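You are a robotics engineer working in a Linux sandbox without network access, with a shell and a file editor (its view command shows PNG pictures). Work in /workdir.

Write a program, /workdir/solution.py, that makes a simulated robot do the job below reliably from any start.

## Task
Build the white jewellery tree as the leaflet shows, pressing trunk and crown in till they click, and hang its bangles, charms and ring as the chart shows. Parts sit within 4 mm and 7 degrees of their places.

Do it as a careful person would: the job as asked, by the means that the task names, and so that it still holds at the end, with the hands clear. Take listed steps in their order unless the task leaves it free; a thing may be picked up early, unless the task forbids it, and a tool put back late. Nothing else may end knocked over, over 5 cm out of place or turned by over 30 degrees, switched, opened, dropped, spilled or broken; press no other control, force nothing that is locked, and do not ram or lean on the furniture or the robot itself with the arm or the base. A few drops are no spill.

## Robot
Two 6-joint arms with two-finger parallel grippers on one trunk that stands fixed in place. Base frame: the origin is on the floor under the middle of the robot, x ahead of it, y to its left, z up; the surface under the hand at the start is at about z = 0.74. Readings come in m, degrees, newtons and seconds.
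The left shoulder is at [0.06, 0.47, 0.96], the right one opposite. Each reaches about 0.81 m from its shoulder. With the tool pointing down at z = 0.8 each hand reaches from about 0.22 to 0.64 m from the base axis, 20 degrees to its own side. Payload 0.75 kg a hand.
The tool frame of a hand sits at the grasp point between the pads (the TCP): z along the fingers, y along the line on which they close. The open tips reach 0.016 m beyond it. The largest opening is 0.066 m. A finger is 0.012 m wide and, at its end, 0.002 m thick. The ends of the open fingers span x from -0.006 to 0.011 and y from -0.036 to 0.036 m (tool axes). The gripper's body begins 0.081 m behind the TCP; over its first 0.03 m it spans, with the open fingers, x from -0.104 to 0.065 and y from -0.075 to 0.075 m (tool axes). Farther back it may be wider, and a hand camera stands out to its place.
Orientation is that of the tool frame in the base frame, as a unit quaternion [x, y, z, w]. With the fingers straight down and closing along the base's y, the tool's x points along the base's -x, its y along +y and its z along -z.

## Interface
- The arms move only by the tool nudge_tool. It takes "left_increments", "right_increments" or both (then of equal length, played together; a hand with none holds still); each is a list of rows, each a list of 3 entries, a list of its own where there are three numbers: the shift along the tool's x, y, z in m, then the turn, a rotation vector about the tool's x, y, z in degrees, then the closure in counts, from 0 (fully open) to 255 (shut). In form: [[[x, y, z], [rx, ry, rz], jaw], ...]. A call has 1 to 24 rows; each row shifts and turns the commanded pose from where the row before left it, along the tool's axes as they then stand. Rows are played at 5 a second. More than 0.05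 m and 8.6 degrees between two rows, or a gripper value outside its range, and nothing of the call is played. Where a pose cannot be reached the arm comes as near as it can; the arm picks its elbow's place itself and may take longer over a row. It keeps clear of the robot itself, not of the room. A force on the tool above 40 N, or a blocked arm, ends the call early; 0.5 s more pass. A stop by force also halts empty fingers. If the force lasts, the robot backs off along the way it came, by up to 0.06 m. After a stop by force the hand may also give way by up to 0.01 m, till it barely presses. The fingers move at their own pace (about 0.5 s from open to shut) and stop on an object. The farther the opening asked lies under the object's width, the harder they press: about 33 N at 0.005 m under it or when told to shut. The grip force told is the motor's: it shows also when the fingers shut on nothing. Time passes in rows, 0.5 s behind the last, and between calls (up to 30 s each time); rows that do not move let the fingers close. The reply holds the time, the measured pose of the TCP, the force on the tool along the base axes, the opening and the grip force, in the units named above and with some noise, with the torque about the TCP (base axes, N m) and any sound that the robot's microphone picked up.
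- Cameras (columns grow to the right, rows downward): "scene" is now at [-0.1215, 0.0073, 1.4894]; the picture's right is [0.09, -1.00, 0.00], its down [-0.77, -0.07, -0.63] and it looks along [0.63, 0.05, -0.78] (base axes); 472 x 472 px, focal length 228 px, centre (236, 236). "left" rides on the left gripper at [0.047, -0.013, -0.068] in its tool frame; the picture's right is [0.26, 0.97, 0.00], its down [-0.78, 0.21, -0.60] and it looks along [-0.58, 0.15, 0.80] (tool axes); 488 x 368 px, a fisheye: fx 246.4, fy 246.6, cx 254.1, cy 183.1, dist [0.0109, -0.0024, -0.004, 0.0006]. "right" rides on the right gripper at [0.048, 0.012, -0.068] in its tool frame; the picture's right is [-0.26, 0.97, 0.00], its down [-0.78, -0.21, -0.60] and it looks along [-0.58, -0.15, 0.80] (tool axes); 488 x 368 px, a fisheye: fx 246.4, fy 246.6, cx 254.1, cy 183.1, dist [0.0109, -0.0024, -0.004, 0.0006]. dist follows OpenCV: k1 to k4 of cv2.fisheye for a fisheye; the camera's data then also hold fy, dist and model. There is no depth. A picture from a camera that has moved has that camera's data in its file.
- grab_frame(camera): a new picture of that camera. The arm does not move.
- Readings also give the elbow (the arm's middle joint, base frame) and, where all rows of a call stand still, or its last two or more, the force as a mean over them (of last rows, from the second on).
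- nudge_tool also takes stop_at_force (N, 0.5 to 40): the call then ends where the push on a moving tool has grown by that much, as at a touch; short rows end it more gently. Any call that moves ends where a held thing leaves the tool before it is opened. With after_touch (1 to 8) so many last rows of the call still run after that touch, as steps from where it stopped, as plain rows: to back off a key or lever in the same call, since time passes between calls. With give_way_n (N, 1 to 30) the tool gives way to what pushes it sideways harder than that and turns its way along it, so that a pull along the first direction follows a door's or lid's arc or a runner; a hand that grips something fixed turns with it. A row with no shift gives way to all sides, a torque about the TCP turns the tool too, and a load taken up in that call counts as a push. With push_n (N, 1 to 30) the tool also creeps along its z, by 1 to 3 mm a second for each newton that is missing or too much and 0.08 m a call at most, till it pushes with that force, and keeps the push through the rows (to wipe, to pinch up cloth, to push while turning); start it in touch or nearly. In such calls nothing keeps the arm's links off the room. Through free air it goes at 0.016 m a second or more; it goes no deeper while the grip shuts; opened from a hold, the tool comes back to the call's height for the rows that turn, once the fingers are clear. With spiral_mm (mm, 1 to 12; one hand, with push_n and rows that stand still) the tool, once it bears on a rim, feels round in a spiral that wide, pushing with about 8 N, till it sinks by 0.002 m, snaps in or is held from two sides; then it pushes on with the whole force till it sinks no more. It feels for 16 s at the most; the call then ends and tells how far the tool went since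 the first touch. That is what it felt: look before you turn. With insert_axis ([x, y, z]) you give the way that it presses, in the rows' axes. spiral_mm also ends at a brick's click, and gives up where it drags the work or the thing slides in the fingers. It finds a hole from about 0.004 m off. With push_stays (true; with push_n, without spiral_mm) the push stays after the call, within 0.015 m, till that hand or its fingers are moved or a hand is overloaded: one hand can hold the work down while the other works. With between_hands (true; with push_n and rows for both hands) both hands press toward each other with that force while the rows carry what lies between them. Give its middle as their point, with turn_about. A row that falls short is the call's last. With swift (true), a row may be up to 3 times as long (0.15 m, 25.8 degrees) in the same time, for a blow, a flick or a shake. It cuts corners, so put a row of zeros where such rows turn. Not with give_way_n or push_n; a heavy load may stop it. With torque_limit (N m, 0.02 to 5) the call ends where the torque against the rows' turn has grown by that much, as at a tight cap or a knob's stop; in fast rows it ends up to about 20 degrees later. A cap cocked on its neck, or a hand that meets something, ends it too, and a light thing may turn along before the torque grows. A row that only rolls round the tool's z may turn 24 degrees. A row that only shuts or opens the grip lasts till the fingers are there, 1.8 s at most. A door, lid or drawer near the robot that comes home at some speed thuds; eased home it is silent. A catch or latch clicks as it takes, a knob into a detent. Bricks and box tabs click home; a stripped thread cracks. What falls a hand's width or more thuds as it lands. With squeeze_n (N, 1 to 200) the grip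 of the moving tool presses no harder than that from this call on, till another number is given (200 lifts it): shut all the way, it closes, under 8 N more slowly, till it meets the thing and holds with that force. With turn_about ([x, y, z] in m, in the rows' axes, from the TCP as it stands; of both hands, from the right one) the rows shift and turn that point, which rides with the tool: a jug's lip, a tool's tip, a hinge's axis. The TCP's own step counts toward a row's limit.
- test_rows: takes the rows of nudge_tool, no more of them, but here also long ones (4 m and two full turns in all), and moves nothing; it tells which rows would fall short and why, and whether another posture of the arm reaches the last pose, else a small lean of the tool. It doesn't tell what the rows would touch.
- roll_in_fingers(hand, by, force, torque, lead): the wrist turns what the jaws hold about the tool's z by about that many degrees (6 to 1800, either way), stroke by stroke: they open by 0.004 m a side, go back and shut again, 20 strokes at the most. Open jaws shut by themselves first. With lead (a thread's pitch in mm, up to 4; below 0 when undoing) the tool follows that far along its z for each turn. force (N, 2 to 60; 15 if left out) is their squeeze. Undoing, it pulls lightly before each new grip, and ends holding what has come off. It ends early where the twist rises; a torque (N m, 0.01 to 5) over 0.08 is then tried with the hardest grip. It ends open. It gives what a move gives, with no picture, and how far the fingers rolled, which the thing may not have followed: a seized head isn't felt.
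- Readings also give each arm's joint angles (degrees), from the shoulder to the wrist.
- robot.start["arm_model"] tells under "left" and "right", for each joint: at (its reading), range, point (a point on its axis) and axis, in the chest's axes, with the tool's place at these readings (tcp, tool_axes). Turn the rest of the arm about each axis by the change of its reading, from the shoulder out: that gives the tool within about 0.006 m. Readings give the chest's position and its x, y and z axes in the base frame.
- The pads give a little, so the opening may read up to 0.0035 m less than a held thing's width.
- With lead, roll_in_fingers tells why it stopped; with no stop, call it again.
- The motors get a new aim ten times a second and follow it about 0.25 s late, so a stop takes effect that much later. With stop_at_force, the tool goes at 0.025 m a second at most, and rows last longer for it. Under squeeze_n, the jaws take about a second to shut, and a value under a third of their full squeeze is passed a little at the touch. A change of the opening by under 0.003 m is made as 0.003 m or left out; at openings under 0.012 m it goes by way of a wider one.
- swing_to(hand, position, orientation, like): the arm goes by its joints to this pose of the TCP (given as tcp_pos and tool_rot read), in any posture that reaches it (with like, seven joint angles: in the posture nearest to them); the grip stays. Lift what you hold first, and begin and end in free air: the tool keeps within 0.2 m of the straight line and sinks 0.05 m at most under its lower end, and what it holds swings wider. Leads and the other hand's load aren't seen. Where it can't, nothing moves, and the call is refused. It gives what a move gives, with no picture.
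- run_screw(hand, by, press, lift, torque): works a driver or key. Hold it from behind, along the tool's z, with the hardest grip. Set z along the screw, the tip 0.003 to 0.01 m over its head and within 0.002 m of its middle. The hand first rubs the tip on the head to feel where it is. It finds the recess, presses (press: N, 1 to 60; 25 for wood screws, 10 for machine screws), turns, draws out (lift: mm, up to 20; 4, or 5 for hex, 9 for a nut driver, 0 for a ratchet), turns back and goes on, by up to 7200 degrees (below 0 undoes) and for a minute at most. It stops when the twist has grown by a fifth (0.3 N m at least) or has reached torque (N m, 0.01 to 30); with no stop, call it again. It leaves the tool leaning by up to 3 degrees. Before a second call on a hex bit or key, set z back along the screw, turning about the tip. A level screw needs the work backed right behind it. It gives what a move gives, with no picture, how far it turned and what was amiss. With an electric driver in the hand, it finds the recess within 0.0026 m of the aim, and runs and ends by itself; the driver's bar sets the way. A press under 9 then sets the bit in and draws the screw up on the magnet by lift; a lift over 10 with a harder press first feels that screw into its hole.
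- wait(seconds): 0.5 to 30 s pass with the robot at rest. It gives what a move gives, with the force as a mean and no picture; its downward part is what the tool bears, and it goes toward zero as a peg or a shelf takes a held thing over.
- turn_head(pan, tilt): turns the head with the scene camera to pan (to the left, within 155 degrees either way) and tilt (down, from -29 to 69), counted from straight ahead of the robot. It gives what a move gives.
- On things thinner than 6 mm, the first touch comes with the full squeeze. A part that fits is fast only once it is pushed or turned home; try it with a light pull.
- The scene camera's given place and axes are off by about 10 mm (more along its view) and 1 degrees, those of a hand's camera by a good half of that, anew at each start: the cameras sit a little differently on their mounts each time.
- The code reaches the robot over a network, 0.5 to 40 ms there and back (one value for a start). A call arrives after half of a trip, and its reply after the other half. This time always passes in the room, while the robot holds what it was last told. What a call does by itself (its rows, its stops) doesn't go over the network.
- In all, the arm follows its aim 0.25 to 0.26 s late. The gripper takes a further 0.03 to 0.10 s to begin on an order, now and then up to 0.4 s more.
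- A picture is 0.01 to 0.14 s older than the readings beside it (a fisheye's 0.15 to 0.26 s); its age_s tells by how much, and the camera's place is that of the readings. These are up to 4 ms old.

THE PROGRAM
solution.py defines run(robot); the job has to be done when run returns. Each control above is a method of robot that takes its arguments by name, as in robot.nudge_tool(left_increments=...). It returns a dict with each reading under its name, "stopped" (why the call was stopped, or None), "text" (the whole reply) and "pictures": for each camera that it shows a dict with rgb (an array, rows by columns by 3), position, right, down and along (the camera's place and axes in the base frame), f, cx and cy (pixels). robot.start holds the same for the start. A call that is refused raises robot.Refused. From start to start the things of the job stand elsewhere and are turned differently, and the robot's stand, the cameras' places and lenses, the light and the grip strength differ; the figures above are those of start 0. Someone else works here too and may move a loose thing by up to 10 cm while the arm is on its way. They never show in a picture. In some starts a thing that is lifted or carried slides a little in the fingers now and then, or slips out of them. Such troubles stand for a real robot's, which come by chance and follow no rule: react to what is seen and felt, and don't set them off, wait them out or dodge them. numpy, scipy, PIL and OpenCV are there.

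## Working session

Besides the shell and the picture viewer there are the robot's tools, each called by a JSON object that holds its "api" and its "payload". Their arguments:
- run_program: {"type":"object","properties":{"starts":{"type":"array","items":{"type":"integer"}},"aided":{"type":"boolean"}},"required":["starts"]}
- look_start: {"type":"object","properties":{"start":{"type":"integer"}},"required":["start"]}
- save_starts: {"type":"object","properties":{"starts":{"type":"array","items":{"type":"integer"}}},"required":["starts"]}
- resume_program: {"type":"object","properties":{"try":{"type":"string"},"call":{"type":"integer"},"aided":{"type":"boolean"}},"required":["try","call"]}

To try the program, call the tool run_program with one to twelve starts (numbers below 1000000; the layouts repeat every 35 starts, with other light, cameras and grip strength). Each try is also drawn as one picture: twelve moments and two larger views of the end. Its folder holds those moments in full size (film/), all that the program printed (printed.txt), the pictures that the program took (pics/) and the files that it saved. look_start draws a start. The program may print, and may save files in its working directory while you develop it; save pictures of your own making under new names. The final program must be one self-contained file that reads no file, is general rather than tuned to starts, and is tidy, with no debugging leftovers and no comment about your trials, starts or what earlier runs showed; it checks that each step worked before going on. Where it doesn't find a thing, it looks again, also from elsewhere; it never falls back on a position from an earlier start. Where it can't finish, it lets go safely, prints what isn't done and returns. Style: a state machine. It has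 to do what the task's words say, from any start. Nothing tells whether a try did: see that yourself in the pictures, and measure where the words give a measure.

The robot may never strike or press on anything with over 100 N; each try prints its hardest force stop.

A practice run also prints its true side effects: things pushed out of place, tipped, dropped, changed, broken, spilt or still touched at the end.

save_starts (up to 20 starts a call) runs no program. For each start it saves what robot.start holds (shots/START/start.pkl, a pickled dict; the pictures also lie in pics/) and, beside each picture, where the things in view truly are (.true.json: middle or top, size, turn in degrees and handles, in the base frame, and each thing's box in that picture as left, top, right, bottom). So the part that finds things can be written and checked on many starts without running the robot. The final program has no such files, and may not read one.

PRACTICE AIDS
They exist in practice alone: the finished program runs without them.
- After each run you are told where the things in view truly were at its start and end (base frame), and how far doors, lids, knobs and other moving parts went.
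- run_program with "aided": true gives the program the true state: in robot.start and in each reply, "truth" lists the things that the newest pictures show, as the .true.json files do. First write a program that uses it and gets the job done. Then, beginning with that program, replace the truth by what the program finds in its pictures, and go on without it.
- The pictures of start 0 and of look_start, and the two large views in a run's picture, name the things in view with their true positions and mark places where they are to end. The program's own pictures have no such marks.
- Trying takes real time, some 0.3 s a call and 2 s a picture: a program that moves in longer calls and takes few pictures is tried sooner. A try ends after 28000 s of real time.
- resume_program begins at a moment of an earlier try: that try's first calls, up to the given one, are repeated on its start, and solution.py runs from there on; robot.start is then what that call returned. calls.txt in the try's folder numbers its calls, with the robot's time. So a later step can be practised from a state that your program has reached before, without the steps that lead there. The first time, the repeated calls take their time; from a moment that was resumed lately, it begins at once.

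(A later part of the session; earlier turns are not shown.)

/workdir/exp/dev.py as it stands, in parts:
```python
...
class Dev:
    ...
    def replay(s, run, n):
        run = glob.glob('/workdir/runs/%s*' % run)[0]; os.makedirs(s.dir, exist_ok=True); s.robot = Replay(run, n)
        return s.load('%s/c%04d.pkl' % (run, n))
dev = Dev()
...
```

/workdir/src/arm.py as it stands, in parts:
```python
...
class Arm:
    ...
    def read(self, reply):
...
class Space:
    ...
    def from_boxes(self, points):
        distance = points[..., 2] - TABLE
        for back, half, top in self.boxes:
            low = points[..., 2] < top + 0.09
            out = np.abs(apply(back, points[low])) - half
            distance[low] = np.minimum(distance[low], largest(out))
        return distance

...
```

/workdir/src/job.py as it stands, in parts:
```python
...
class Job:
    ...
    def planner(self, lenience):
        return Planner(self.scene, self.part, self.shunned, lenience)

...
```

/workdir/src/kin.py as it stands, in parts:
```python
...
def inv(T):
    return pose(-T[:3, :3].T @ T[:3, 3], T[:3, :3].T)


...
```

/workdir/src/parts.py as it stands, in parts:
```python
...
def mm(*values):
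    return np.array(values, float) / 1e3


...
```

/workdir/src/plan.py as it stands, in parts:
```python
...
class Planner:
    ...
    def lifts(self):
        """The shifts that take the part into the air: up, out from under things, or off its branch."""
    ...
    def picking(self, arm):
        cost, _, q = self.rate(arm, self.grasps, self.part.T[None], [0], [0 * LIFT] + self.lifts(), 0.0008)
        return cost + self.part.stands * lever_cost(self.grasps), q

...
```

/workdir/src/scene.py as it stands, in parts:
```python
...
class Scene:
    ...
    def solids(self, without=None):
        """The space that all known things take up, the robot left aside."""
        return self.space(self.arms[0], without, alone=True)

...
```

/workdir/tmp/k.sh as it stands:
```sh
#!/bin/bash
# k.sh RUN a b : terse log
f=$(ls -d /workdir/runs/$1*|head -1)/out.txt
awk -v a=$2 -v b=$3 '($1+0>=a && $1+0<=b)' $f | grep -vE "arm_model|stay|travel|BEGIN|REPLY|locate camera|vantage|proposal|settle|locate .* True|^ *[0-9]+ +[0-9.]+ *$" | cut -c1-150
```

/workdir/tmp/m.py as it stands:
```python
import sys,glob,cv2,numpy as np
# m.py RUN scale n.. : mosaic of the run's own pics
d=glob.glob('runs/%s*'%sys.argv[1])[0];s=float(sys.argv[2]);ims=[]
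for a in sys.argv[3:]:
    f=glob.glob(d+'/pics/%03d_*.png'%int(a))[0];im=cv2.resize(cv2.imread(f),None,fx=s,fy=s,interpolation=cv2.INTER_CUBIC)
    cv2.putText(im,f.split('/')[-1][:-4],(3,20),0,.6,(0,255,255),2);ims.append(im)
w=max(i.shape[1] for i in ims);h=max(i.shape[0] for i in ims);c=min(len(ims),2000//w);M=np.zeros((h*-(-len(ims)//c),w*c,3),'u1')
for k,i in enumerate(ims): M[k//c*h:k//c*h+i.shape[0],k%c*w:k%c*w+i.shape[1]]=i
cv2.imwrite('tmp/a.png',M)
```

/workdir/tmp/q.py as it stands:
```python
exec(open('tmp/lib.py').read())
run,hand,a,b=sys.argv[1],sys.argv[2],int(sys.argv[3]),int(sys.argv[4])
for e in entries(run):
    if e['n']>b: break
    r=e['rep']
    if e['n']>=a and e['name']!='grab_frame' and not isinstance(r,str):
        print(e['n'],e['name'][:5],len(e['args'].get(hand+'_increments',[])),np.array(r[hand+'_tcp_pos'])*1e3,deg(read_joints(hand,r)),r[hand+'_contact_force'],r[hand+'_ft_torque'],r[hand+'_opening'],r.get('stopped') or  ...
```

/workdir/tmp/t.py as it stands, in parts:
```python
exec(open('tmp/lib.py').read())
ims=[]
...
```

```bash
cd /workdir && cat src/parts.py
```

```text
# ------------------------------------------------------ the kit (sizes in mm)

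TABLE = 0.74

# Length, radius, turn of the arms, half sides of the peg and of the socket; long to short.
TRUNKS = ((89.8, 11.0, 24, (4.3, 5.9), (4.12, 5.63)),
          (75.3, 10.27, -26, (3.7, 5.3), (3.59, 4.91)),
          (60.0, 9.5, 22, (3.2, 4.7), (3.06, 4.26)))
CUP_REACH, CUP_DROP, CROWN_TURN, PEG = 38, 15.5, -31, 14.5
# Each bough's stem, and how far out its dip lies; all boughs are alike from their dips on.
BOUGHS = ((((0, 11.7, 23.1), (0, 31.9, 27.9), (0, 55.6, 29.3)), 79.5),
          (((0, 11.1, 22.4), (0, 24.5, 27.6), (0, 38.1, 29.7)), 61.1),
          (((0, 6.9, 18.0), (0, 18.5, 28.0), (0, 22.4, 29.4)), 45.3))
DIP_HEIGHT = 26.2
BOUGH_END = ((0, -14.4, 0), (0, 14.4, 0), (0, 28.0, 9.1), (-1.8, 36.5, 17.0), (-2.0, 42.7, 24.0), (-1.3, 49.5, 33.0))
TWIGS = (((0.8, 26.1, 7.1), (5.8, 43.4, 9.0), (7.2, 50.6, 12.2)),
         ((-1.2, -53.7, 3.2), (-2.5, -48.7, 11.7), (-4.5, -46.4, 25.5)))
CROWN_ARM = ((0, 31.7), (10.4, 48.1), (18.3, 56.7), (29.7, 64.5), (39.9, 61.9), (56.8, 62.2),
             (68.5, 71.1), (76.6, 81.0))
CROWN_TWIG = ((2.3, -0.6, 72.7), (-8.7, 4.8, 89.2), (-11.7, 6.7, 99.3))
HEART = ((3.1, -16.4), (9.4, -16.5), (14.0, -19.5), (15.0, -24.7), (12.9, -29.4), (0, -42.0))
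SQUARE = ((6.2, -16.8), (13.3, -16.8), (13.3, -43.2), (0, -43.2))
# Place and half side of the wooden holders for the trunks, the crown and the spur.
HOLDERS = ((-115, 130, 15.7), (-115, 20, 15.0), (-115, -85, 14.6), (-105, -205, 14.0), (125, 160, 14.0))
HOLDER_TOP, MAT_TOP = 26.2, 11
FOOT_PLACE = (55.3, 0, 32.6)
# Width and height of the leaflet and of the chart, and the way that they lean.
SIGNS, SIGN_UP = ((421, 299), (241, 181)), unit([0.5, 0, 0.866])
# Angles by which a hoop may hang askew on its branch, and the dislike of each.
HANGING_SKEWS = {0: 0, -3.5: 2, 3.5: 2, -25: 45, 25: 45}


def tray_shape():
    shape = Shape(WOOD, 5)
    shape.box(0, 0, 160, 370, 0, MAT_TOP)
    shape.outline((0, 0, MAT_TOP), 152.9, 363.0, outward=-1)
    for x, y, half in HOLDERS:
        shape.block(x, y, half, half, MAT_TOP, HOLDER_TOP)
    shape.block(2.6, 215.3, 130.6, 13.0, MAT_TOP, 26.5)
    shape.block(28.4, -267, 33.6, 65.8, MAT_TOP, 22.2)
    shape.block(120.4, -267, 33.4, 65.8, MAT_TOP, 22.0)
    shape.block(-61.8, -322.6, 21.3, 31.2, MAT_TOP, 32.5)
    return shape


def surroundings_shape():
    """The walls, and the stretch of the table where other things stand."""
    shape = Shape()
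    shape.box(0, -900, 1500, 190, -700, 1500)
    shape.box(560, 0, 190, 1500, -700, 1500)
    shape.box(80, 850, 300, 400, 0, 70)
    return shape


def stand_shape():
    shape = Shape()
    shape.box(-125, 0, 305, 800, 0, 845)
    shape.box(-200, 0, 200, 250, 0, 1700)
    for side in (1, -1):
        shape.box(40, 470 * side, 70, 60, 0, 990)
    return shape


def sign_shape(width, height):
    shape = Shape(WHITE, 6)
    back, _, top = rise = height * SIGN_UP
    for side in (1, -1):
        shape.line(side * width / 2 * EY, side * width / 2 * EY + rise, side * EY)
        shape.line((side > 0) * rise - width / 2 * EY, (side > 0) * rise + width / 2 * EY, side * SIGN_UP)
    for s in np.arange(6) / 6:
        shape.box((1 + s) * back / 2 + 10, 0, (1 - s) * back / 2 + 10, width / 2 + 5, s * top, (s + 1 / 6) * top)
    return shape


def foot_shape():
    shape = Shape(WHITE, 3)
    shape.block(-15, 0, 60.3, 102.7, -22, 0, sides=False)
    shape.outline((0, 0, 0), 4.78, 6.41, outward=-1)
    shape.outline((-55, 0, 0), 3.65, 3.65, outward=-1)
    return shape


def trunk_shape(length, radius, turn, peg, socket):
    shape = Shape()
    shape.drum(0, length, radius, radius - 0.38)
    shape.outline((0, 0, length), *socket, outward=-1)
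    shape.peg(*peg, PEG)
    for side in (1, -1):
        out = side * rot(EZ * rad(turn))[:, 1]
        cup, bend = CUP_REACH * out + (length - CUP_DROP) * EZ, 24.5 * out + (length - 43.3) * EZ
        shape.rod(cup, cup - 19 * EZ, 8.1, flat_ends=True)
        shape.rod(cup - 19 * EZ, cup - 24.2 * EZ, 8.1, 4.9)
        shape.circle(cup, 8.1, EZ)
        shape.outline(cup, 3.55, 3.55, turn, -1)
        shape.rod((length - 51.5) * EZ, bend, 4.92)
        shape.rod(bend, cup - 21.3 * EZ, 4.92)
    return shape


def crown_shape():
    shape = Shape()
    shape.rod((0, 0, 0), (0, 0, 31.7), 8.65, 8.37, flat_ends=True)
    shape.circle(np.zeros(3), 8.65)
    shape.ball((0, 0, 31.7), 8.37)
    shape.limb(np.outer((31.7, 60, 85, 108.5), EZ), 4.02, 3.6, 2.63, 2.53)
    shape.peg(2.9, 4.1, PEG)
    for turn in (CROWN_TURN, CROWN_TURN + 180):
        side = yawed((0, 0, 0), turn)
        shape.limb(apply(side, np.insert(CROWN_ARM, 0, 0, axis=1)), 3.95, 2.57, 2.03)
        shape.limb(apply(side, CROWN_TWIG), 1.77)
    return shape


def bough_shape(spine, twigs):
    shape = Shape()
    shape.rod((0, 0, 0), spine[0], 7.75, 7.12, flat_ends=True)
    shape.circle(np.zeros(3), 7.75)
    shape.ball(spine[0], 7.12)
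    shape.peg(3.27, 3.27, PEG)
    shape.limb(spine, 6.0, 3.93, 3.8, 3.45, 2.95, 3.14, 2.87, 2.69, 2.25, 2.46)
    for twig in twigs:
        shape.limb(twig, 1.62, 1.82)
    return shape


def spur_shape():
    shape = Shape()
    shape.drum(0, 7.3, 11.5, 11.5)
    shape.beads = np.zeros((0, 4))
    shape.fill(7.7 * compass(12) + 3.65 * EZ, 4.1)
    shape.limb(np.outer((7.3, 30, 43.3), EZ), 6.93, 6.25, 3.7)
    shape.peg(3.27, 3.27, PEG)
    return shape


def band_shape(colour, *size):
    shape = Shape(colour)
    shape.band(*size)
    return shape


def charm_shape(metal, face_colour, plate):
    shape = band_shape(metal, 15.7, 13.8, 3.6)
    shape.material = face_colour
    shape.box(0, -25, 10, 7, -2, 2)
    outline = np.array(plate + tuple((-x, y) for x, y in plate[-2::-1]))
    for a, b in itertools.pairwise(np.insert(outline, 2, 0, axis=1)):
        shape.fill(0.88 * np.linspace(a, b, 2 + int(norm(b - a) / 5))[1:] - 3.5 * EY, 2.2)
        for face in (EZ, -EZ):
            shape.line(a + 2.2 * face, b + 2.2 * face, unit(cross(EZ, b - a)), face, ANY, rim=True)
    shape.fill(grid((-5, 0, 5), (-23, -28, -33), [0]), 2.2)
    return shape


# ------------------------------------------------------------------- grasps

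# The tool's pose in the part's frame, and the middle and the axis of the stretch that is pinched.
GRASP = np.dtype([("T", float, (4, 4)), ("width", float), ("cost", float), ("centre", float, 3), ("axis", float, 3)])


def pinches(centre, closing, toward, tilts, width, cost, depths=(8, 4)):
    """Tool poses that close along a direction on a place (mm), tilted about that direction."""
    tilt, side, depth = grid(rad(tilts), (1, -1), depths).T[..., None]
    y, z = side * closing, np.cos(tilt) * toward + np.sin(tilt) * cross(closing, toward)
    x = cross(y, z)
    grasps = np.zeros(len(x), GRASP)
    place = np.divide(centre, 1e3) - PAD_MIDDLE * x - (FINGER_TIP - depth / 1e3) * z
    grasps["T"][:, :3], grasps["T"][:, 3, 3] = np.stack([x, y, z, place], -1), 1
    grasps["width"], grasps["cost"] = width / 1e3, cost + 1.5 * (depth[:, 0] != depths[0])
    grasps["centre"] = np.divide(centre, 1e3)
    return grasps


def round_pinches(centre, axis, up, width, cost, depths=(8, 4), step=15):
    """Grasps across a round stretch, from all sides; some of them close exactly level."""
    level = unit(cross(axis, up + [0, 2e-3, 3e-3]))
    tilts = [tilt for tilt in np.arange(-165, 166, step) if abs(tilt) >= 15]
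    grasps = np.concatenate([pinches(centre, rot(axis * turn) @ level, -axis, tilts, width, cost, depths)
                             for turn in rad(np.arange(0, 180, step))])
    grasps["axis"] = axis
    return grasps


def jiggled(grasps, count):
    """Many grasps near each given one: tilted a little, and turned about and shifted along a round stretch."""
    grasps = np.repeat(grasps, count)
    T, (tilt, turn, shift) = grasps["T"], random.uniform(-1, 1, (3, len(grasps), 1))
    turns = Rotation.from_rotvec(rad(8) * turn * grasps["axis"]) * Rotation.from_rotvec(rad(9) * tilt * T[:, :3, 1])
    T[:, :3] = turns.as_matrix() @ shifted(T, -grasps["centre"])[:, :3]
    T[:, :3, 3] += grasps["centre"] + 0.003 * shift * grasps["axis"]
    return grasps


def rim_pinches(radius, width, cost, depths):
    """Grasps on both faces of a ring's rim."""
    return np.concatenate([pinches(radius * out, EZ, -out, (-40, -20, 0, 20, 40), width, cost, depths)
                           for out in compass(24)])


def wall_pinches(radius, wall, cost):
    """Grasps on the inside and outside of a band's wall."""
    return np.concatenate([pinches(radius * out + 2 * end, out, -end, (-45, -20, 0, 20, 45), wall, cost, (5,))
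                           for out in compass(24) for end in (EZ, -EZ)])


def tip_pinches(centre, closing, width, cost):
    """Grasps on the edges of a thin part that lies on either face: the fingertips reach just past its middle."""
    grasps = np.concatenate([pinches(centre + face, closing, face, (-55, -40, -20, 0, 20, 40, 55), width, cost, (0,))
                             for face in (EZ, -EZ)])
    T = grasps["T"]
    T[:, :3, 3] -= TIP_HALF_WIDTH * np.sign((T[:, 2, :1] * T[:, 2, 2:3]).round(3)) * T[:, :3, 0]
    grasps["cost"] += 3 * np.abs(T[:, 2, 0])
    return grasps


def turns_about_z(count, overturned=False):
    turns = [yawed((0, 0, 0), 360 * k / count) for k in range(count)]
    return np.array(turns + [T @ pose(R=rot(np.pi * EX)) for T in turns] * overturned)


def mm(*values):
    return np.array(values, float) / 1e3


def mat_places(height):
    return [pose(place / 1e3) for place in grid((-130, -60), range(-270, 140, 40), [MAT_TOP + height])]


class Part(Node):
    """A loose part: how it may be gripped, where the kit keeps it and where it has to go.

    The seat is its pose on its support, at home or at a stopover on the tray; the way is the
    list of offsets from there (in the support's axes) through which it is brought in. A peg that
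    balks is tried with each of the twists (degrees), and slides home by itself over its free fall.
    """

    symmetries, skews = turns_about_z(1), {0: 0}
    peg, slack, free_fall, least_share = 0.0, 0.001, 0.0025, 0.3
    trial_twists = (0, 0, 0, 3, -3, 6, -6)
    has_catch = hides_turn = False

    def __init__(self, name, shape, slot, support, seat, way):
        super().__init__(np.eye(4), shape)
        self.name, self.slot, self.way = name, slot, np.array(way)
        self.support, self.seat = self.home = support, seat
        self.found = self.placed = False
        self.times_given_up = 0

    @property
    def goal(self):
        return self.support.T @ self.seat

    @property
    def homeward(self):
        return self.support is self.home[0]

    @property
    def clicks(self):
        return self.has_catch and self.homeward

    def stopovers(self):
        """Poses on the tray in which it can wait for its turn, and the dislike of each."""
        return [(self.slot, 0)] * bool(self.peg)

    def endings(self):
        """The turns against its seat in which the part may be left, and the dislike of each."""
        turns = np.array([pose(R=rot(rad(skew) * EY)) @ self.symmetries for skew in self.skews])
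        return turns.reshape(-1, 4, 4), np.repeat(list(self.skews.values()), len(self.symmetries))

    @property
    def stands(self):
        """Whether its peg points down, as it does in a socket."""
        return bool(self.peg and self.T[2, 2] > 0.99)

    def telling_sights(self):
        """The lines, in its own frame, along which a second camera best sees how it is held."""
        return unit([(0, 0.87, -0.5), (0, -0.87, -0.5)]) @ self.local[:3, :3]

    def presume_in_slot(self, tray):
        """Place the part where the kit keeps it; says whether the kit has such a place."""
        if self.slot is not None:
            self.doubt(1, 2).parent, self.local = tray, self.slot
        return self.slot is not None

    def look_alikes(self, T):
        """The poses that its colour alone does not tell from a pose."""
        return [T]

    def sits(self):
        """Whether it was seen in its place. A peg that seems to lie deeper than its seat is home."""
        sunk = np.clip((self.goal - self.T)[2, 3], 0, self.peg)
        distance, angle = gap(shifted(self.T, sunk * EZ), self.nearest_turn(self.goal))
        return distance < 0.0035 and (angle < 6 or self.hides_turn) if self.peg else distance < 0.012

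    def nearest_turn(self, T):
        """The one of the equivalent forms of a pose that is nearest to the part's own."""
        forms = T @ self.symmetries
        return forms[np.einsum("nij,ij->n", forms[:, :3, :3], self.T[:3, :3]).argmax()]


class Trunk(Part):
    symmetries = turns_about_z(2)
    peg, has_catch = PEG / 1e3, True

    def __init__(self, name, size, support, height):
        self.length, self.radius, self.turn = TRUNKS[size][:3]
        super().__init__(name, trunk_shape(*TRUNKS[size]), pose(mm(*HOLDERS[size][:2], HOLDER_TOP)),
                         support, pose(mm(0, 0, height)), [mm(0, 0, 26), mm(0, 0, 0)])

    def grasps(self, up):
        out = CUP_REACH * rot(EZ * rad(self.turn))[:, 1]
        width, cups = 2 * self.radius, np.array([out, -out]) + (self.length - CUP_DROP - 8) * EZ
        return np.concatenate([round_pinches(z * EZ, EZ, up, width, 0) for z in np.linspace(14, self.length - 9, 4)]
                              + [round_pinches(z * EZ, EZ, up, width, 3, (4,)) for z in (4, self.length - 4)]
                              + [round_pinches(cup, EZ, up, 16.2, 2, (4,)) for cup in cups])


class Crown(Part):
    symmetries = turns_about_z(2)
    peg, has_catch = PEG / 1e3, True

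    def __init__(self, support):
        super().__init__("crown", crown_shape(), pose(mm(*HOLDERS[3][:2], HOLDER_TOP)),
                         support, pose(mm(0, 0, support.length)), [mm(0, 0, 26), mm(0, 0, 0)])

    def grasps(self, up):
        out = rot(EZ * rad(CROWN_TURN))[:, 1]
        return np.concatenate([round_pinches(z * EZ, EZ, up, width, cost)
                               for z, width, cost in ((13, 16.8, 0), (23, 16.8, 0), (60, 7, 3))]
                              + [round_pinches(r * out + 62 * EZ, out, up, 5.5, 5) for r in (-48, 48)])


class Bough(Part):
    peg = PEG / 1e3

    def __init__(self, name, size, rank, support, side):
        stem, reach = BOUGHS[size]
        self.dip = np.array([0, reach, DIP_HEIGHT])
        self.spine = np.vstack([12 * EZ, stem, self.dip + BOUGH_END])
        cup = yawed(mm(0, 0, support.length - CUP_DROP), support.turn + 90 * (1 + SIDE[side]))
        super().__init__(name, bough_shape(self.spine, [self.dip + twig for twig in TWIGS[:2 - size]]),
                         pose(mm(-115.4 + 47.2 * rank, 215.8, 27.6), rot(-rad(3.3) * EX)),
                         support, cup @ pose(mm(0, CUP_REACH, 0)), [mm(0, 0, 24), mm(0, 0, 0)])

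    def grasps(self, up):
        grasps, dip = [round_pinches(9 * EZ, EZ, up, 14.8, 0, (6, 3), step=7.5)], self.dip[1]
        for y, width, cost, step in ((11, 8, 1, 7.5), (18, 7.6, 1, 15), (25, 7.4, 1, 15), (33, 7.0, 1, 15),
                                     (dip - 7, 6.2, 1, 15), (dip + 7, 6.2, 1, 15), (dip + 39, 5, 2, 15)):
            a, b = np.transpose([np.interp([y - 2, y + 2], self.spine[:, 1], values) for values in self.spine.T])
            grasps.append(round_pinches((a + b) / 2, unit(b - a), up, width, cost, (5,), step))
        return np.concatenate(grasps)


class Spur(Part):
    symmetries = turns_about_z(4)
    peg, free_fall, hides_turn = PEG / 1e3, 0.0095, True
    trial_twists = (0, 0, 4, -4, 8, -8, 0)

    def __init__(self, foot):
        super().__init__("spur", spur_shape(), pose(mm(*HOLDERS[4][:2], HOLDER_TOP)),
                         foot, pose(mm(-55, 0, 0)), [mm(0, 0, 24), mm(0, 0, 0)])

    def grasps(self, up):
        stretches = (4, 23, 3), (18, 13.4, 1), (23, 13, 0), (29, 12.5, 0), (37, 10, 2)
        return np.concatenate([round_pinches(z * EZ, EZ, up, width, cost) for z, width, cost in stretches])

    def telling_sights(self):
        return unit(0.7 * compass(12) + EZ)

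    def stopovers(self):
        holders = [pose(mm(x, y, HOLDER_TOP)) for x, y, _ in HOLDERS[:3] + HOLDERS[4:]]
        return [(T, 0) for T in holders] + [(T, 8) for T in mat_places(PEG)]


class Ring(Part):
    symmetries, least_share = turns_about_z(24, overturned=True), 0.19

    def __init__(self, spur):
        super().__init__("green ring", band_shape(GREEN, 12.2, 9.25, 9.2), None, spur, pose(mm(0, 0, 12.3)),
                         [mm(0, 0, 52), mm(0, 0, 28), mm(0, 0, 5)])

    def grasps(self, up):
        return np.concatenate([round_pinches(z * EZ, EZ, up, 25, 0, (6, 4)) for z in (-4, 0, 4)]
                              + [rim_pinches(11, 10, 2, (4,))])

    def stopovers(self):
        return [(T, 0) for T in mat_places(4.6)]


class Bangle(Part):
    symmetries, skews = turns_about_z(24, overturned=True), HANGING_SKEWS
    slack, least_share = 0.004, 0.19

    def __init__(self, name, colour, slot, bough):
        upright = rot(np.pi / 2 * EX)
        super().__init__(name, band_shape(colour, 32.26, 29.54, 11.1), pose(mm(*slot, 43), upright),
                         bough, pose((bough.dip - 26.3 * EZ) / 1e3, upright),
                         [mm(2, 76, 49), mm(2, 44, 47), mm(0, 0, 20), mm(0, 0, 3)])

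    def grasps(self, up):
        return np.concatenate([rim_pinches(31, 12, 0, (6,)), wall_pinches(31, 3.2, 1.5)])


class Charm(Part):
    symmetries = np.array([np.eye(4), pose(R=rot(np.pi * EY))])
    skews, slack, least_share = HANGING_SKEWS, 0.002, 0.25

    def __init__(self, name, shape, slot, crown, side):
        arm, upright = yawed((0, 0, 0), CROWN_TURN + 90 * (1 + SIDE[side])), rot(np.pi / 2 * EX)
        super().__init__(name, shape, pose(mm(*slot, 54.5), upright),
                         crown, arm @ pose(mm(0, 48.5, 51), upright),
                         apply(arm, [mm(0, 44, 31), mm(0, 27, 28), mm(0, 13, 15), mm(0, 0, 8), mm(0, 0, 2)]))

    def grasps(self, up):
        spans = [(-25 * EY, EX, 29)] + [(0 * EY, out, 31) for out in compass(12)[[0, 1, 5]]]
        walls = [(14.7 * out, out, 3) for out in compass(12)[:7]]
        return np.concatenate(
            [rim_pinches(14.7, 4.4, 0.5, (6, 4)), pinches(-30 * EY, EZ, EY, range(-120, 121, 15), 4.4, 0, (3,))]
            + [pinches(centre, out, EZ, range(0, 360, 15), width, 2, (5,)) for centre, out, width in spans]
            + [tip_pinches(*span, 9) for span in spans + walls])

    def look_alikes(self, T):
        plate = mm(0, -28, 0)
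        as_given, level = T @ pose(plate), pose(apply(T, plate))
        return [base @ turn @ pose(-plate) for base in (as_given, level) for turn in turns_about_z(36)]


def kit(foot):
    """All the parts in the leaflet's order, each bound for its place on the chart."""
    sizes, trunks = ("long", "medium", "short"), []
    for size, word in enumerate(sizes):
        trunks.append(Trunk(word + " trunk", size, *((trunks[-1], trunks[-1].length) if trunks else (foot, 0))))
    crown, spur = Crown(trunks[-1]), Spur(foot)
    boughs = {(word, side): Bough(f"{word} {side} bough", size, 2 * size + k, trunks[size], side)
              for size, word in enumerate(sizes) for k, side in enumerate(("right", "left"))}
    bangles = [Bangle(name + " bangle", colour, slot, boughs[place]) for name, colour, slot, place in (
        ("teal", TEAL, (120, -267), ("long", "left")), ("purple", PURPLE, (120, -215), ("long", "right")),
        ("yellow", YELLOW, (28, -215), ("medium", "left")), ("red", RED, (120, -319), ("medium", "right")),
        ("orange", ORANGE, (28, -319), ("short", "left")), ("blue", BLUE, (28, -267), ("short", "right")))]
    charms = [Charm("square charm", charm_shape(SILVER, VIOLET, SQUARE), (-62, -345), crown, "left"),
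              Charm("heart charm", charm_shape(GOLD, GOLD, HEART), (-62, -300), crown, "right")]
    return trunks + [crown] + list(boughs.values()) + [spur, Ring(spur)] + bangles + charms
```

```bash
cd /workdir && python3 tmp/m.py 029_start147 1.3 72 75 79 84 86 89 2>&1 | tail -1; ls runs/029_start147/pics | sort -n | sed -n 40,62p | grep png | tr '\n' ' '; tmp/k.sh 029_start112 60 420 | grep -vE "locate|RECOVER|FIND|=====" | head -70
```

```text
IndexError: list index out of range
048_right.png 051_right.png 055_right.png 061_right.png 064_right.png 067_right.png 071_right.png 075_right.png 077_right.png 080_right.png 084_left.png 086_left.png   63  120.8 views 18 [array([0.98, 1.01, 1.01]), array([0.84, 1.04, 1.17])]
  63  120.8 FOUND long trunk True 0.69 [157.39 237.92  25.31] [ 0.47  0.84 -0.27]
  63  120.8 FOUND medium trunk True 0.68 [-156.04   13.32   25.73] [ 0.89 -0.16  0.43]
  63  120.8 FOUND crown True 0.67 [-166.19 -222.92   23.59] [-0.97 -0.03 -0.26]
  63  120.8 FOUND spur True 0.69 [-55.1  -69.73  38.55] [-0.01 -0.    1.  ]
  63  120.8 FOUND green ring True 0.47 [-182.75  -76.37    4.19] [ 0.07  0.02 -1.  ]
  70  161.4 plan left (16.8, 1) 0.005 home
  83  187.8 SETBACK PICK the left arm is held up
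  95  210.0 plan left (20.1, 1) 0.005 home
 107  236.4 SETBACK PICK the left arm is held up
 118  259.6 plan left (23.8, 1) 0.005 home
 131  288.9 SETBACK PICK the left arm is held up
 147  324.6 REBASE [512.85 -10.43 740.    -0.    -0.     0.01]
 147  324.6 REBASE [55.3   0.   32.67 -0.03  0.01  0.02]
 154  338.4 plan left (26.8, 1) 0.005 home
 165  359.6 SETBACK PICK the left arm is held up
 212  459.4 views 18 [array([0.98, 1.01, 1.01]), array([0.84, 1.04, 1.18])]
 212  459.4 REBASE [512.84 -10.44 740.    -0.    -0.     0.01]
 212  459.4 REBASE [55.12  0.3  32.7  -0.04  0.02  0.01]
 212  459.4 FOUND long trunk True 0.69 [157.97 237.68  24.64] [ 0.47  0.84 -0.27]
 219  482.4 plan left (30.9, 1) 0.005 home
 232  508.0 SETBACK PICK the left arm is held up
 278  601.2 views 18 [array([0.98, 1.01, 1.01]), array([0.84, 1.04, 1.17])]
 278  601.2 REBASE [512.83 -10.41 740.    -0.    -0.     0.01]
 278  601.2 REBASE [55.17  0.26 32.69 -0.04  0.02  0.04]
 278  601.2 SETBACK SURVEY the long trunk is nowhere to be seen
 332  729.1 views 23 [array([0.98, 1.01, 1.01]), array([0.85, 1.04, 1.16])]
 332  729.1 REBASE [512.81 -10.4  740.    -0.    -0.     0.01]
 332  729.1 REBASE [55.17  0.12 32.69 -0.05  0.01 -0.03]
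 332  729.1 FOUND long trunk True 0.40 [329.16 289.33 137.11] [ 0.73 -0.55 -0.4 ]
 412  918.6 views 22 [array([0.98, 1.01, 1.01]), array([0.84, 1.04, 1.17])]
 412  918.6 REBASE [512.81 -10.39 740.    -0.     0.     0.01]
 412  918.6 REBASE [55.14  0.19 32.68 -0.06  0.01 -0.  ]
 412  918.6 FOUND long trunk True 0.72 [157.94 237.59  25.05] [ 0.47  0.84 -0.27]
 419  946.1 plan left (34.2, 1) 0.005 home
```

```bash
cd /workdir && python3 tmp/m.py 029_start147 1.3 84 86 89 93 95 109; cat exp/draw.py | head -60
```

```text
U=np.repeat([1e3,57.2958],3)
def ortho(v,z,x,y,res,org=(0,0),g=0.02):
    xs=np.arange(x[1],x[0],-res);ys=np.arange(y[1],y[0],-res)
    P=grid(xs+org[0],ys+org[1],[z]).reshape(len(xs),len(ys),3)
    uv=v.project(P).astype('f');im=cv2.remap(v.raw,uv,None,cv2.INTER_CUBIC).clip(0,255).astype('u1')[...,::-1].copy()
    return im
def draw(v,outs,s=2,label='',mask=False):
    im=v.raw[...,::-1].astype('u1')
    if mask: im[v.depth<1,0]=160
    im=cv2.resize(im,None,fx=s,fy=s,interpolation=cv2.INTER_CUBIC)
    for o in outs:
        if o.view is not v: continue
        sup=o.support() if hasattr(o,'merit') else np.ones(len(o.uv))
        for (u,w),k in zip(o.uv,sup):
            x,y=int((u+.5)*s),int((w+.5)*s);im[max(y-1,0):y+1,max(x-1,0):x+1]=(0,255,0) if k>0.4 else (0,0,255)
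    cv2.putText(im,label,(3,20),0,0.6,(0,255,255),2);return im
def sheet(ims,name='tmp/a.png',W=2000):
    h=max(i.shape[0] for i in ims);w=max(i.shape[1] for i in ims);c=max(1,min(len(ims),W//w));r=-(-len(ims)//c)
    M=np.zeros((h*r,w*c,3),'u1')
    for k,i in enumerate(ims): M[k//c*h:k//c*h+i.shape[0],k%c*w:k%c*w+i.shape[1]]=i
    cv2.imwrite(name,M)
np.set_printoptions(suppress=True,linewidth=170,precision=2)
```

View /workdir/tmp/a.png

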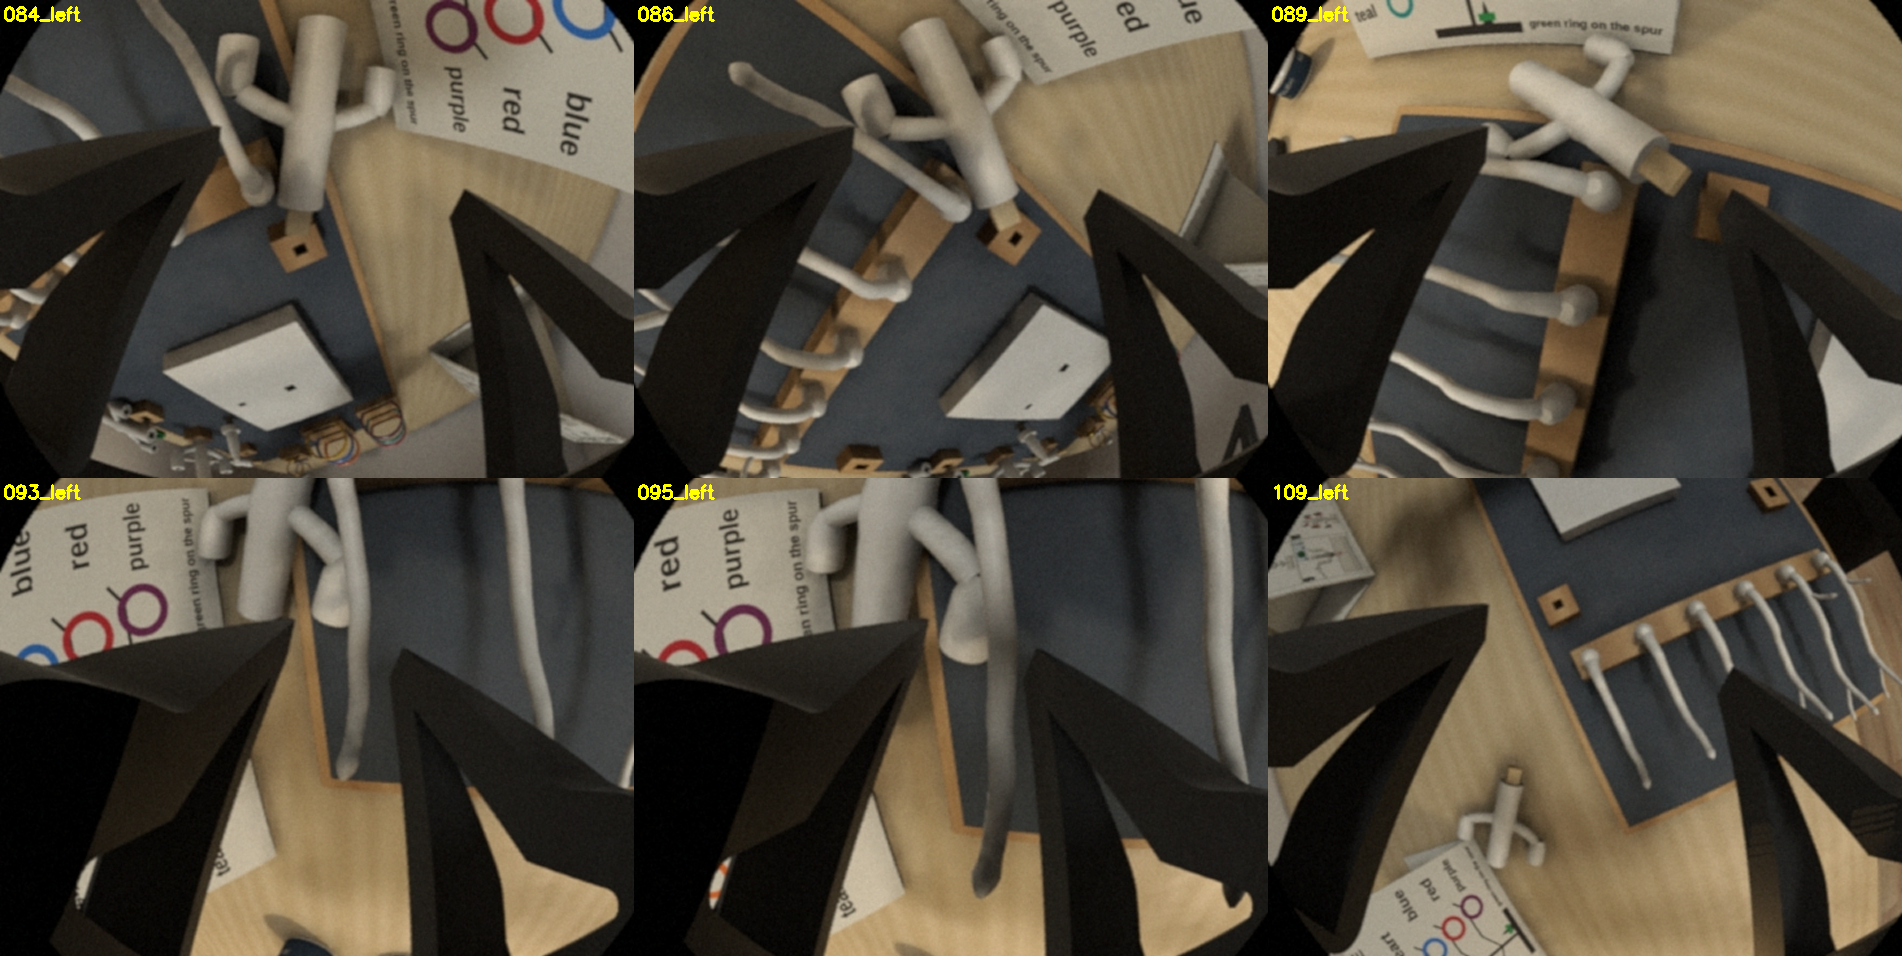

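```bash
cd /workdir && export OMP_NUM_THREADS=1 OPENBLAS_NUM_THREADS=1
cat > tmp/e1.py <<'E'
exec(open('tmp/lib.py').read())
for run,n in (('029_start147',69),('029_start112',70)):
    job=dev.replay(run,n);sc=job.scene;part=job.part
    print(run,'T',(inv(sc.tray.T)@part.T)[:3]*[1,1,1,1e3],'signs',[(inv(sc.tray.T)@s.T)[:3,3]*1e3 for s in sc.signs])
    pl=job.planner(0);print('lifts',np.array(pl.lifts())*1e3)
    space,beads=sc.solids(part),part.beads
    def split(sh):
        p=beads[:,:3]+sh;b=space.from_boxes(p.copy())-beads[:,3]
        d=np.min([ (lambda nr,ix:nr-sz[ix])(*t.query(p,distance_upper_bound=.05)) for t,sz in space.trees],0)-beads[:,3]
        return b.min()*1e3,d.min()*1e3
    for dz in (0,4,8,12,16,20,25,30,40):
        print(dz,' '.join('%5.1f/%5.1f'%split(mm(dx,0,dz)) for dx in (0,4,8,12,16,20)))
    for dy in (-20,-10,10,20,30):
        print('dy',dy,' '.join('%5.1f/%5.1f'%split(mm(dx,dy,8)) for dx in (0,4,8,12,16,20)))
    for arm in sc.arms[:1]:
        for L in (0,1.5,3,5):
            pl=job.planner(L/1e3);c=pl.picking(arm)[0];g=pl.grasps
            ok=np.isfinite(c);cs=np.unique((g['centre'][ok]*1e3/8).round()*8,axis=0,return_counts=True)
            print(L,ok.sum(),c.min(),list(zip(map(list,cs[0].astype(int).tolist()),cs[1].tolist())))
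E
python3 tmp/e1.py
```

```text
029_start147 T [[ -0.07   0.88   0.47 135.33]
 [  0.34  -0.42   0.84 198.47]
 [  0.94   0.21  -0.27  37.72]] signs [array([ 277.69, -329.11,    4.  ]), array([206.79, 320.54,   4.  ])]
lifts [[ 0.  0. 40.]]
0  -1.8/  3.8  -4.5/  7.2  -8.5/ 10.8 -12.5/ 14.5 -16.0/ 18.2 -17.6/ 22.0
4  -0.5/  4.8  -4.5/  8.7  -8.5/ 12.2 -12.5/ 15.9 -16.5/ 19.6 -20.0/ 23.3
8  -0.5/  5.5  -4.5/  8.1  -8.5/ 11.1 -12.5/ 14.4 -16.5/ 17.9 -18.3/ 21.5
12  -0.5/  2.4  -4.5/  5.5  -8.5/  8.9 -12.5/ 12.5 -14.3/ 16.3 -14.3/ 20.0
16  -0.5/  0.0  -4.5/  3.6  -8.5/  7.4 -10.3/ 11.3 -10.3/ 15.2 -10.3/ 19.1
20  -0.5/ -1.3  -4.5/  2.7  -6.3/  6.7  -6.3/ 10.6  -6.3/ 14.6  -6.3/ 18.6
25  -0.5/ -0.7  -1.3/  3.1  -1.3/  7.0  -1.3/ 10.9  -1.5/ 14.8  -5.5/ 18.8
30   3.7/  1.9   3.7/  5.1   3.7/  8.6   2.5/ 12.2  -1.5/ 16.0  -5.5/ 19.8
40  13.7/  9.8  10.5/ 11.9   6.5/ 14.5   2.5/ 17.4  -1.5/ 20.5  -5.5/ 23.9
dy -20  -0.5/  6.6  -4.5/  9.1  -8.5/ 12.0 -12.5/ 15.2 -16.5/ 18.6 -18.3/ 22.1
dy -10  -0.5/  6.0  -4.5/  8.5  -8.5/ 11.5 -12.5/ 14.7 -16.5/ 18.2 -18.3/ 21.8
dy 10  -0.6/  2.0  -4.6/  5.9  -8.6/  9.9 -12.6/ 13.8 -16.6/ 17.6 -18.3/ 21.2
dy 20  -0.6/  3.2  -4.6/  6.2  -8.6/  9.6 -12.6/ 13.1 -16.6/ 16.8 -18.3/ 20.5
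dy 30  -0.6/  1.7  -4.6/  5.3  -8.6/  8.8 -12.6/ 12.5 -16.6/ 16.2 -18.3/ 20.0
0 2 3.0913791534338406 [([16, -32, 64], 2)]
1.5 12 2.2724726119904064 [([16, -32, 64], 12)]
3 13 1.3869247263863538 [([16, -32, 64], 13)]
5 19 0.7505759310420289 [([0, 0, 0], 4), ([16, -32, 64], 15)]
029_start112 T [[ -0.06   0.88   0.47 135.22]
 [  0.33  -0.43   0.84 198.67]
 [  0.94   0.21  -0.27  37.69]] signs [array([ 277.85, -328.82,    4.  ]), array([263.76, 627.27,   4.  ])]
lifts [[ 0.  0.  7.]
 [15.  0.  9.]
 [15.  0. 40.]]
0  -1.8/  3.5  -1.6/  6.9   0.5/ 10.5   2.7/ 14.2   3.6/ 17.9   3.7/ 21.7
4  -0.0/  5.0   2.2/  8.4   2.4/ 12.0   4.5/ 15.6   6.7/ 19.4   7.6/ 23.1
8   2.3/  5.4   4.0/  8.0   6.2/ 11.1   6.4/ 14.4   8.5/ 17.9  10.7/ 21.5
12   5.7/  2.4   6.3/  5.5   8.0/  9.0  10.2/ 12.6  10.4/ 16.3  12.5/ 20.1
16   7.7/  0.0   9.7/  3.7  10.3/  7.4  12.0/ 11.3  14.2/ 15.2  14.4/ 19.1
20  10.4/ -1.2  11.7/  2.7  13.7/  6.7  14.3/ 10.7  16.0/ 14.7  18.2/ 18.7
25  14.4/ -0.7  14.5/  3.1  16.7/  7.0  18.3/ 11.0  18.9/ 14.9  21.0/ 18.9
30  17.2/  1.9  18.4/  5.1  19.5/  8.6  21.7/ 12.3  22.3/ 16.1  23.8/ 19.9
40  22.7/  9.9  25.0/ 12.1  26.5/ 14.6  27.2/ 17.5  29.5/ 20.7  30.4/ 24.0
dy -20   2.3/  6.4   4.0/  8.9   6.2/ 11.9   6.4/ 15.1   6.7/ 18.5   8.4/ 22.0
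dy -10   2.3/  5.9   4.0/  8.4   6.2/ 11.4   6.4/ 14.7   8.5/ 18.2   9.2/ 21.7
dy 10   2.3/  1.9   4.0/  5.8   6.2/  9.7   6.4/ 13.6   8.5/ 17.6  10.7/ 21.3
dy 20   2.3/  3.1   4.0/  6.1   6.2/  9.4   6.4/ 12.9   8.5/ 16.6  10.7/ 20.3
dy 30   3.8/  1.5   4.0/  5.2   6.2/  8.8   6.4/ 12.4   8.5/ 16.1  10.7/ 19.9
0 0 inf []
1.5 0 inf []
3 0 inf []
5 2 3.3248487997431977 [([0, 0, 0], 2)]
```

```bash
cd /workdir && export OMP_NUM_THREADS=1 OPENBLAS_NUM_THREADS=1; python3 tmp/q.py 029_start112 left 71 84 | cut -c1-200;  awk '($1+0>=71 && $1+0<=84)' runs/029_start112/out.txt | grep -E "travel|stay|settle" | cut -c1-190; tmp/k.sh 029_start112 420 1100 | grep -E "plan|SETBACK|grip|rose|FOUND" | head -50; cat src/shapes.py | sed -n 1,400p | grep -n "class Gripper" -A75
```

```text
71 nudge 13 [732.1 164.4 947.7] [20.92 50.13 58.08 84.21 13.2  48.01] [11.3, -3.2, -6.8] [0.02, 0.03, -0.22] 0.034 
72 swing 0 [724.6 159.4 950.6] [27.   48.16 60.99 94.2  -7.21 29.5 ] [7.4, -3.0, -7.5] [-0.07, 0.0, -0.23] 0.034 
73 nudge 17 [601.9 181.6 820.9] [ 39.67  48.53  73.81 118.52 -44.91 -16.08] [-5.4, 4.3, -0.5] [-0.15, -0.04, -0.2] 0.034 
75 nudge 6 [623.7 187.5 800.1] [ 37.64  53.18  69.08 117.88 -43.08 -16.41] [-9.0, 5.8, 2.8] [0.07, 0.04, 0.26] 0.034 
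77 nudge 4 [638.4 187.2 793. ] [ 36.68  55.98  65.2  117.81 -42.21 -17.49] [-8.5, 5.8, 6.9] [0.12, 0.03, 0.25] 0.0337 
78 nudge 2 [639.2 188.1 792.9] [ 36.57  56.    65.19 117.71 -42.12 -17.37] [-8.2, 3.5, 5.5] [-0.11, -0.01, -0.19] 0.0337 
79 nudge 2 [639.1 188.2 792.7] [ 36.54  56.02  65.14 117.89 -42.12 -17.8 ] [-5.0, 1.9, 8.4] [0.01, -0.07, -0.04] 0.0332 
80 nudge 2 [639.3 188.2 792.8] [ 36.61  56.24  64.62 118.31 -42.69 -18.08] [-6.8, 4.5, 8.4] [-0.19, -0.06, -0.25] 0.0332 
81 nudge 2 [639.2 188.2 792.7] [ 36.62  56.24  64.63 118.3  -42.72 -18.29] [2.6, -3.2, 9.1] [0.05, -0.03, 0.11] 0.033 
82 nudge 2 [639.1 188.2 792.6] [ 36.62  56.22  64.69 118.31 -42.68 -18.37] [3.0, -2.8, 8.9] [-0.2, -0.02, -0.09] 0.0326 
83 nudge 2 [639.2 188.  792.9] [ 36.61  56.22  64.64 118.32 -42.63 -18.38] [2.1, -1.6, -0.7] [-0.07, -0.05, -0.06] 0.0337 
84 nudge 9 [601.4 182.  819.9] [ 39.5   48.26  74.5  118.31 -44.01 -15.59] [9.6, -7.2, -4.5] [-0.18, 0.03, -0.17] 0.034 
  73  178.9 stay left [ 39.62  48.67  73.76 117.94 -44.58 -15.77] [ 0.05 -0.14  0.06  0.57 -0.33 -0.31] [-1.  1.  1.] [-0.15 -0.31  0.14] miss 1.5
  75  180.8 travel left [ 37.64  52.96  69.59 116.94 -42.55 -16.14] [ 0.01  0.22 -0.51  0.94 -0.53 -0.27] [-1.  1. -1.] [-0.15 -0.32 -0.87] miss 1.0
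  77  182.3 travel left [ 36.32  56.21  65.71 117.63 -41.86 -17.38] [ 0.37 -0.23 -0.51  0.19 -0.35 -0.12] [-1.  1. -1.] [-0.15 -0.33 -0.87] miss 6.9
  78  183.3 settle left [-0.33  4.44 -5.28  0.15  0.26  0.05] step [-0.3   0.43  0.  ] got [-0.12  0.02 -0.01] lead [-0.33  0.08 -0.35  0.31 -0.11 -0.43] [0. 1. 0.]
  79  184.2 settle left [-1.11  3.52 -5.24  0.2   0.31  0.  ] step [-0.18  0.42  0.  ] got [-0.03  0.02 -0.06] lead [-0.3   0.21 -0.3   0.42 -0.4  -0.31] [1. 2. 0.]
  80  185.1 settle left [-1.13  3.45 -5.02  0.1   0.21  0.11] step [-0.15  0.41  0.  ] got [ 0.07  0.21 -0.51] lead [-0.41  0.16  0.22  0.16 -0.04 -0.07] [2. 2. 0.]
  81  186.0 settle left [-1.2   3.5  -5.12  0.03  0.14 -0.13] step [-0.17  0.41  0.  ] got [0.01 0.01 0.01] lead [-0.41  0.36  0.21  0.52 -0.34 -0.22] [3. 3. 0.]
  82  186.9 settle left [-1.09  3.44 -5.   -0.08  0.11 -0.05] step [-0.18  0.39  0.  ] got [-0.   -0.03  0.06] lead [-0.45  0.54  0.15  0.73 -0.55 -0.24] [4. 4. 0.]
  84  190.1 travel left [ 39.65  48.55  73.8  118.6  -44.87 -16.14] [-0.15 -0.29  0.7  -0.29  0.86  0.54] [ 1. -1.  1.] [ 0.15 -2.86  0.14] miss 0.9
 431  971.3 SETBACK PICK the left arm is held up
 442  998.2 plan left (31.9, 1) 0.005 home
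 454 1021.4 SETBACK PICK the left arm is held up
 464 1041.6 plan left (16.7, 1) 0.005 home
 475 1064.7 SETBACK PICK the left arm is held up
 485 1085.6 plan left (21.3, 1) 0.005 home
 497 1112.4 SETBACK PICK the left arm is held up
 506 1131.7 plan left (23.9, 1) 0.005 home
 518 1160.0 SETBACK PICK the left arm is held up
 542 1210.7 plan left (26.9, 1) 0.005 home
 553 1235.2 SETBACK PICK the left arm is held up
 595 1320.6 FOUND long trunk False 0.44 [156.56 234.15  25.87] [-0.49 -0.82  0.29]
 595 1320.6 FOUND long trunk False 0.35 [148.42 224.48  34.53] [-0.36 -0.93 -0.05]
 595 1320.6 SETBACK SURVEY the long trunk is nowhere to be seen
 649 1433.9 FOUND long trunk True 0.73 [158.34 237.28  24.38] [ 0.49  0.83 -0.28]
 657 1465.6 plan left (19.6, 1) 0.005 home
 668 1488.2 SETBACK PICK the left arm is held up
 678 1509.0 plan left (23.8, 1) 0.005 home
 689 1533.1 SETBACK PICK the left arm is held up
 700 1558.8 plan left (21.0, 1) 0.005 home
 712 1588.6 SETBACK PICK the left arm is held up
 723 1610.8 plan left (16.6, 1) 0.005 home
 735 1640.7 SETBACK PICK the left arm is held up
 746 1669.5 plan left (19.9, 1) 0.005 home
 757 1692.8 SETBACK PICK the left arm is held up
 767 1714.8 plan left (22.2, 1) 0.005 home
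 779 1745.0 SETBACK PICK the left arm is held up
 800 1795.9 plan left (25.0, 1) 0.005 home
 811 1820.6 grip left 0.0201 0.022 32.9 [-1.72  0.39  2.23]
 815 1826.3 rose [15.03 -1.22 42.17] [-9.3, 7.3, -1.4]
 829 1850.3 grip right 0.0202 0.022 33.3 [ 0.11  1.29 80.05]
 876 1925.7 plan left (3.1, 0) 0.0 home
 887 1949.7 grip left 0.0189 0.02054 33.0 [-2.14  0.35 67.55]
 889 1952.7 rose [ 1.07 -1.63 42.97] [-2.3, 1.5, -0.7]
 927 1997.9 plan left (1.3, 0) 0.0 home
 933 2014.9 grip left 0.0173 0.019 32.3 [ 0.98 -0.8  49.32]
 940 2021.8 rose [ 0.91  0.26 39.47] [-1.4, 1.8, -0.6]
 986 2072.0 plan right (4.6, 0) 0.0 home
 993 2089.9 grip right 0.016 0.016800000000000002 32.8 [ 1.44 -0.15 23.39]
 995 2092.9 rose [ 1.18  1.24 38.58] [-1.2, -0.5, -1.6]
1037 2157.7 plan left (21.4, 1) 0.0 home
1048 2190.1 grip left 0.0134 0.0148 32.8 [-0.07 -1.34 12.23]
1054 2195.9 rose [ 0.66 -0.66 39.45] [1.2, -0.4, 0.1]
1072 2234.4 grip right 0.0054 0.0062 32.8 [ 0.83 72.89 27.39]
1094 2282.7 grip left 0.0139 0.0148 33.0 [ 0.02 -0.46  8.81]
251:class Gripper:
252-    """The gripper's bulk in the tool frame: convex pieces, and points on them."""
253-
254-    def __init__(self, hand):
255-        flip = np.array([1, -1, 1])
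256-        pieces = [(FINGER, 1, 0), (FINGER * flip, -1, 0), (KNUCKLE, 1, 1), (KNUCKLE * flip, -1, 1),
257-                  (RAIL, 0, 3), (HOUSING, 0, 4), (BRACKET, 0, 4), (LENS_BOX * [1, SIDE[hand], 1], 0, 3)]
258-        self.corners = [(corners, slide) for corners, slide, _ in pieces]
259-        planes, points = [], []
260-        for corners, slide, margin in pieces:
261-            faces = np.unique(ConvexHull(corners).equations.round(6), axis=0)
262-            planes.append(np.c_[faces[:, :3], faces[:, 3] - margin / 1e3, -faces[:, 1] * slide / 2])
263-            spread = skin(corners, 0.007 if margin == 0 else 0.014)
264-            points.append(np.c_[spread, np.tile([margin / 1e3, slide / 2], (len(spread), 1))])
265-        self.starts = np.cumsum([0] + [len(p) for p in planes[:-1]])
266-        self.planes, self.points = np.vstack(planes).astype(np.float32), np.vstack(points)
267-
268-    def beads(self, opening):
269-        return self.points[:, :4] + np.outer(self.points[:, 4] * opening, [0, 1, 0, 0])
270-
271-    def pieces(self, opening):
272-        return [corners + EY * slide * opening / 2 for corners, slide in self.corners]
273-
274-    def distance(self, points, opening):
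275-        """A lower bound on the distance of points in the tool frame from the gripper."""
276-        terms = np.empty((5, len(points)), np.float32)
277-        terms[:3], terms[3], terms[4] = points.T, 1, opening
278-        return np.min([(planes @ terms).max(0) for planes in np.split(self.planes, self.starts[1:])], 0)
```

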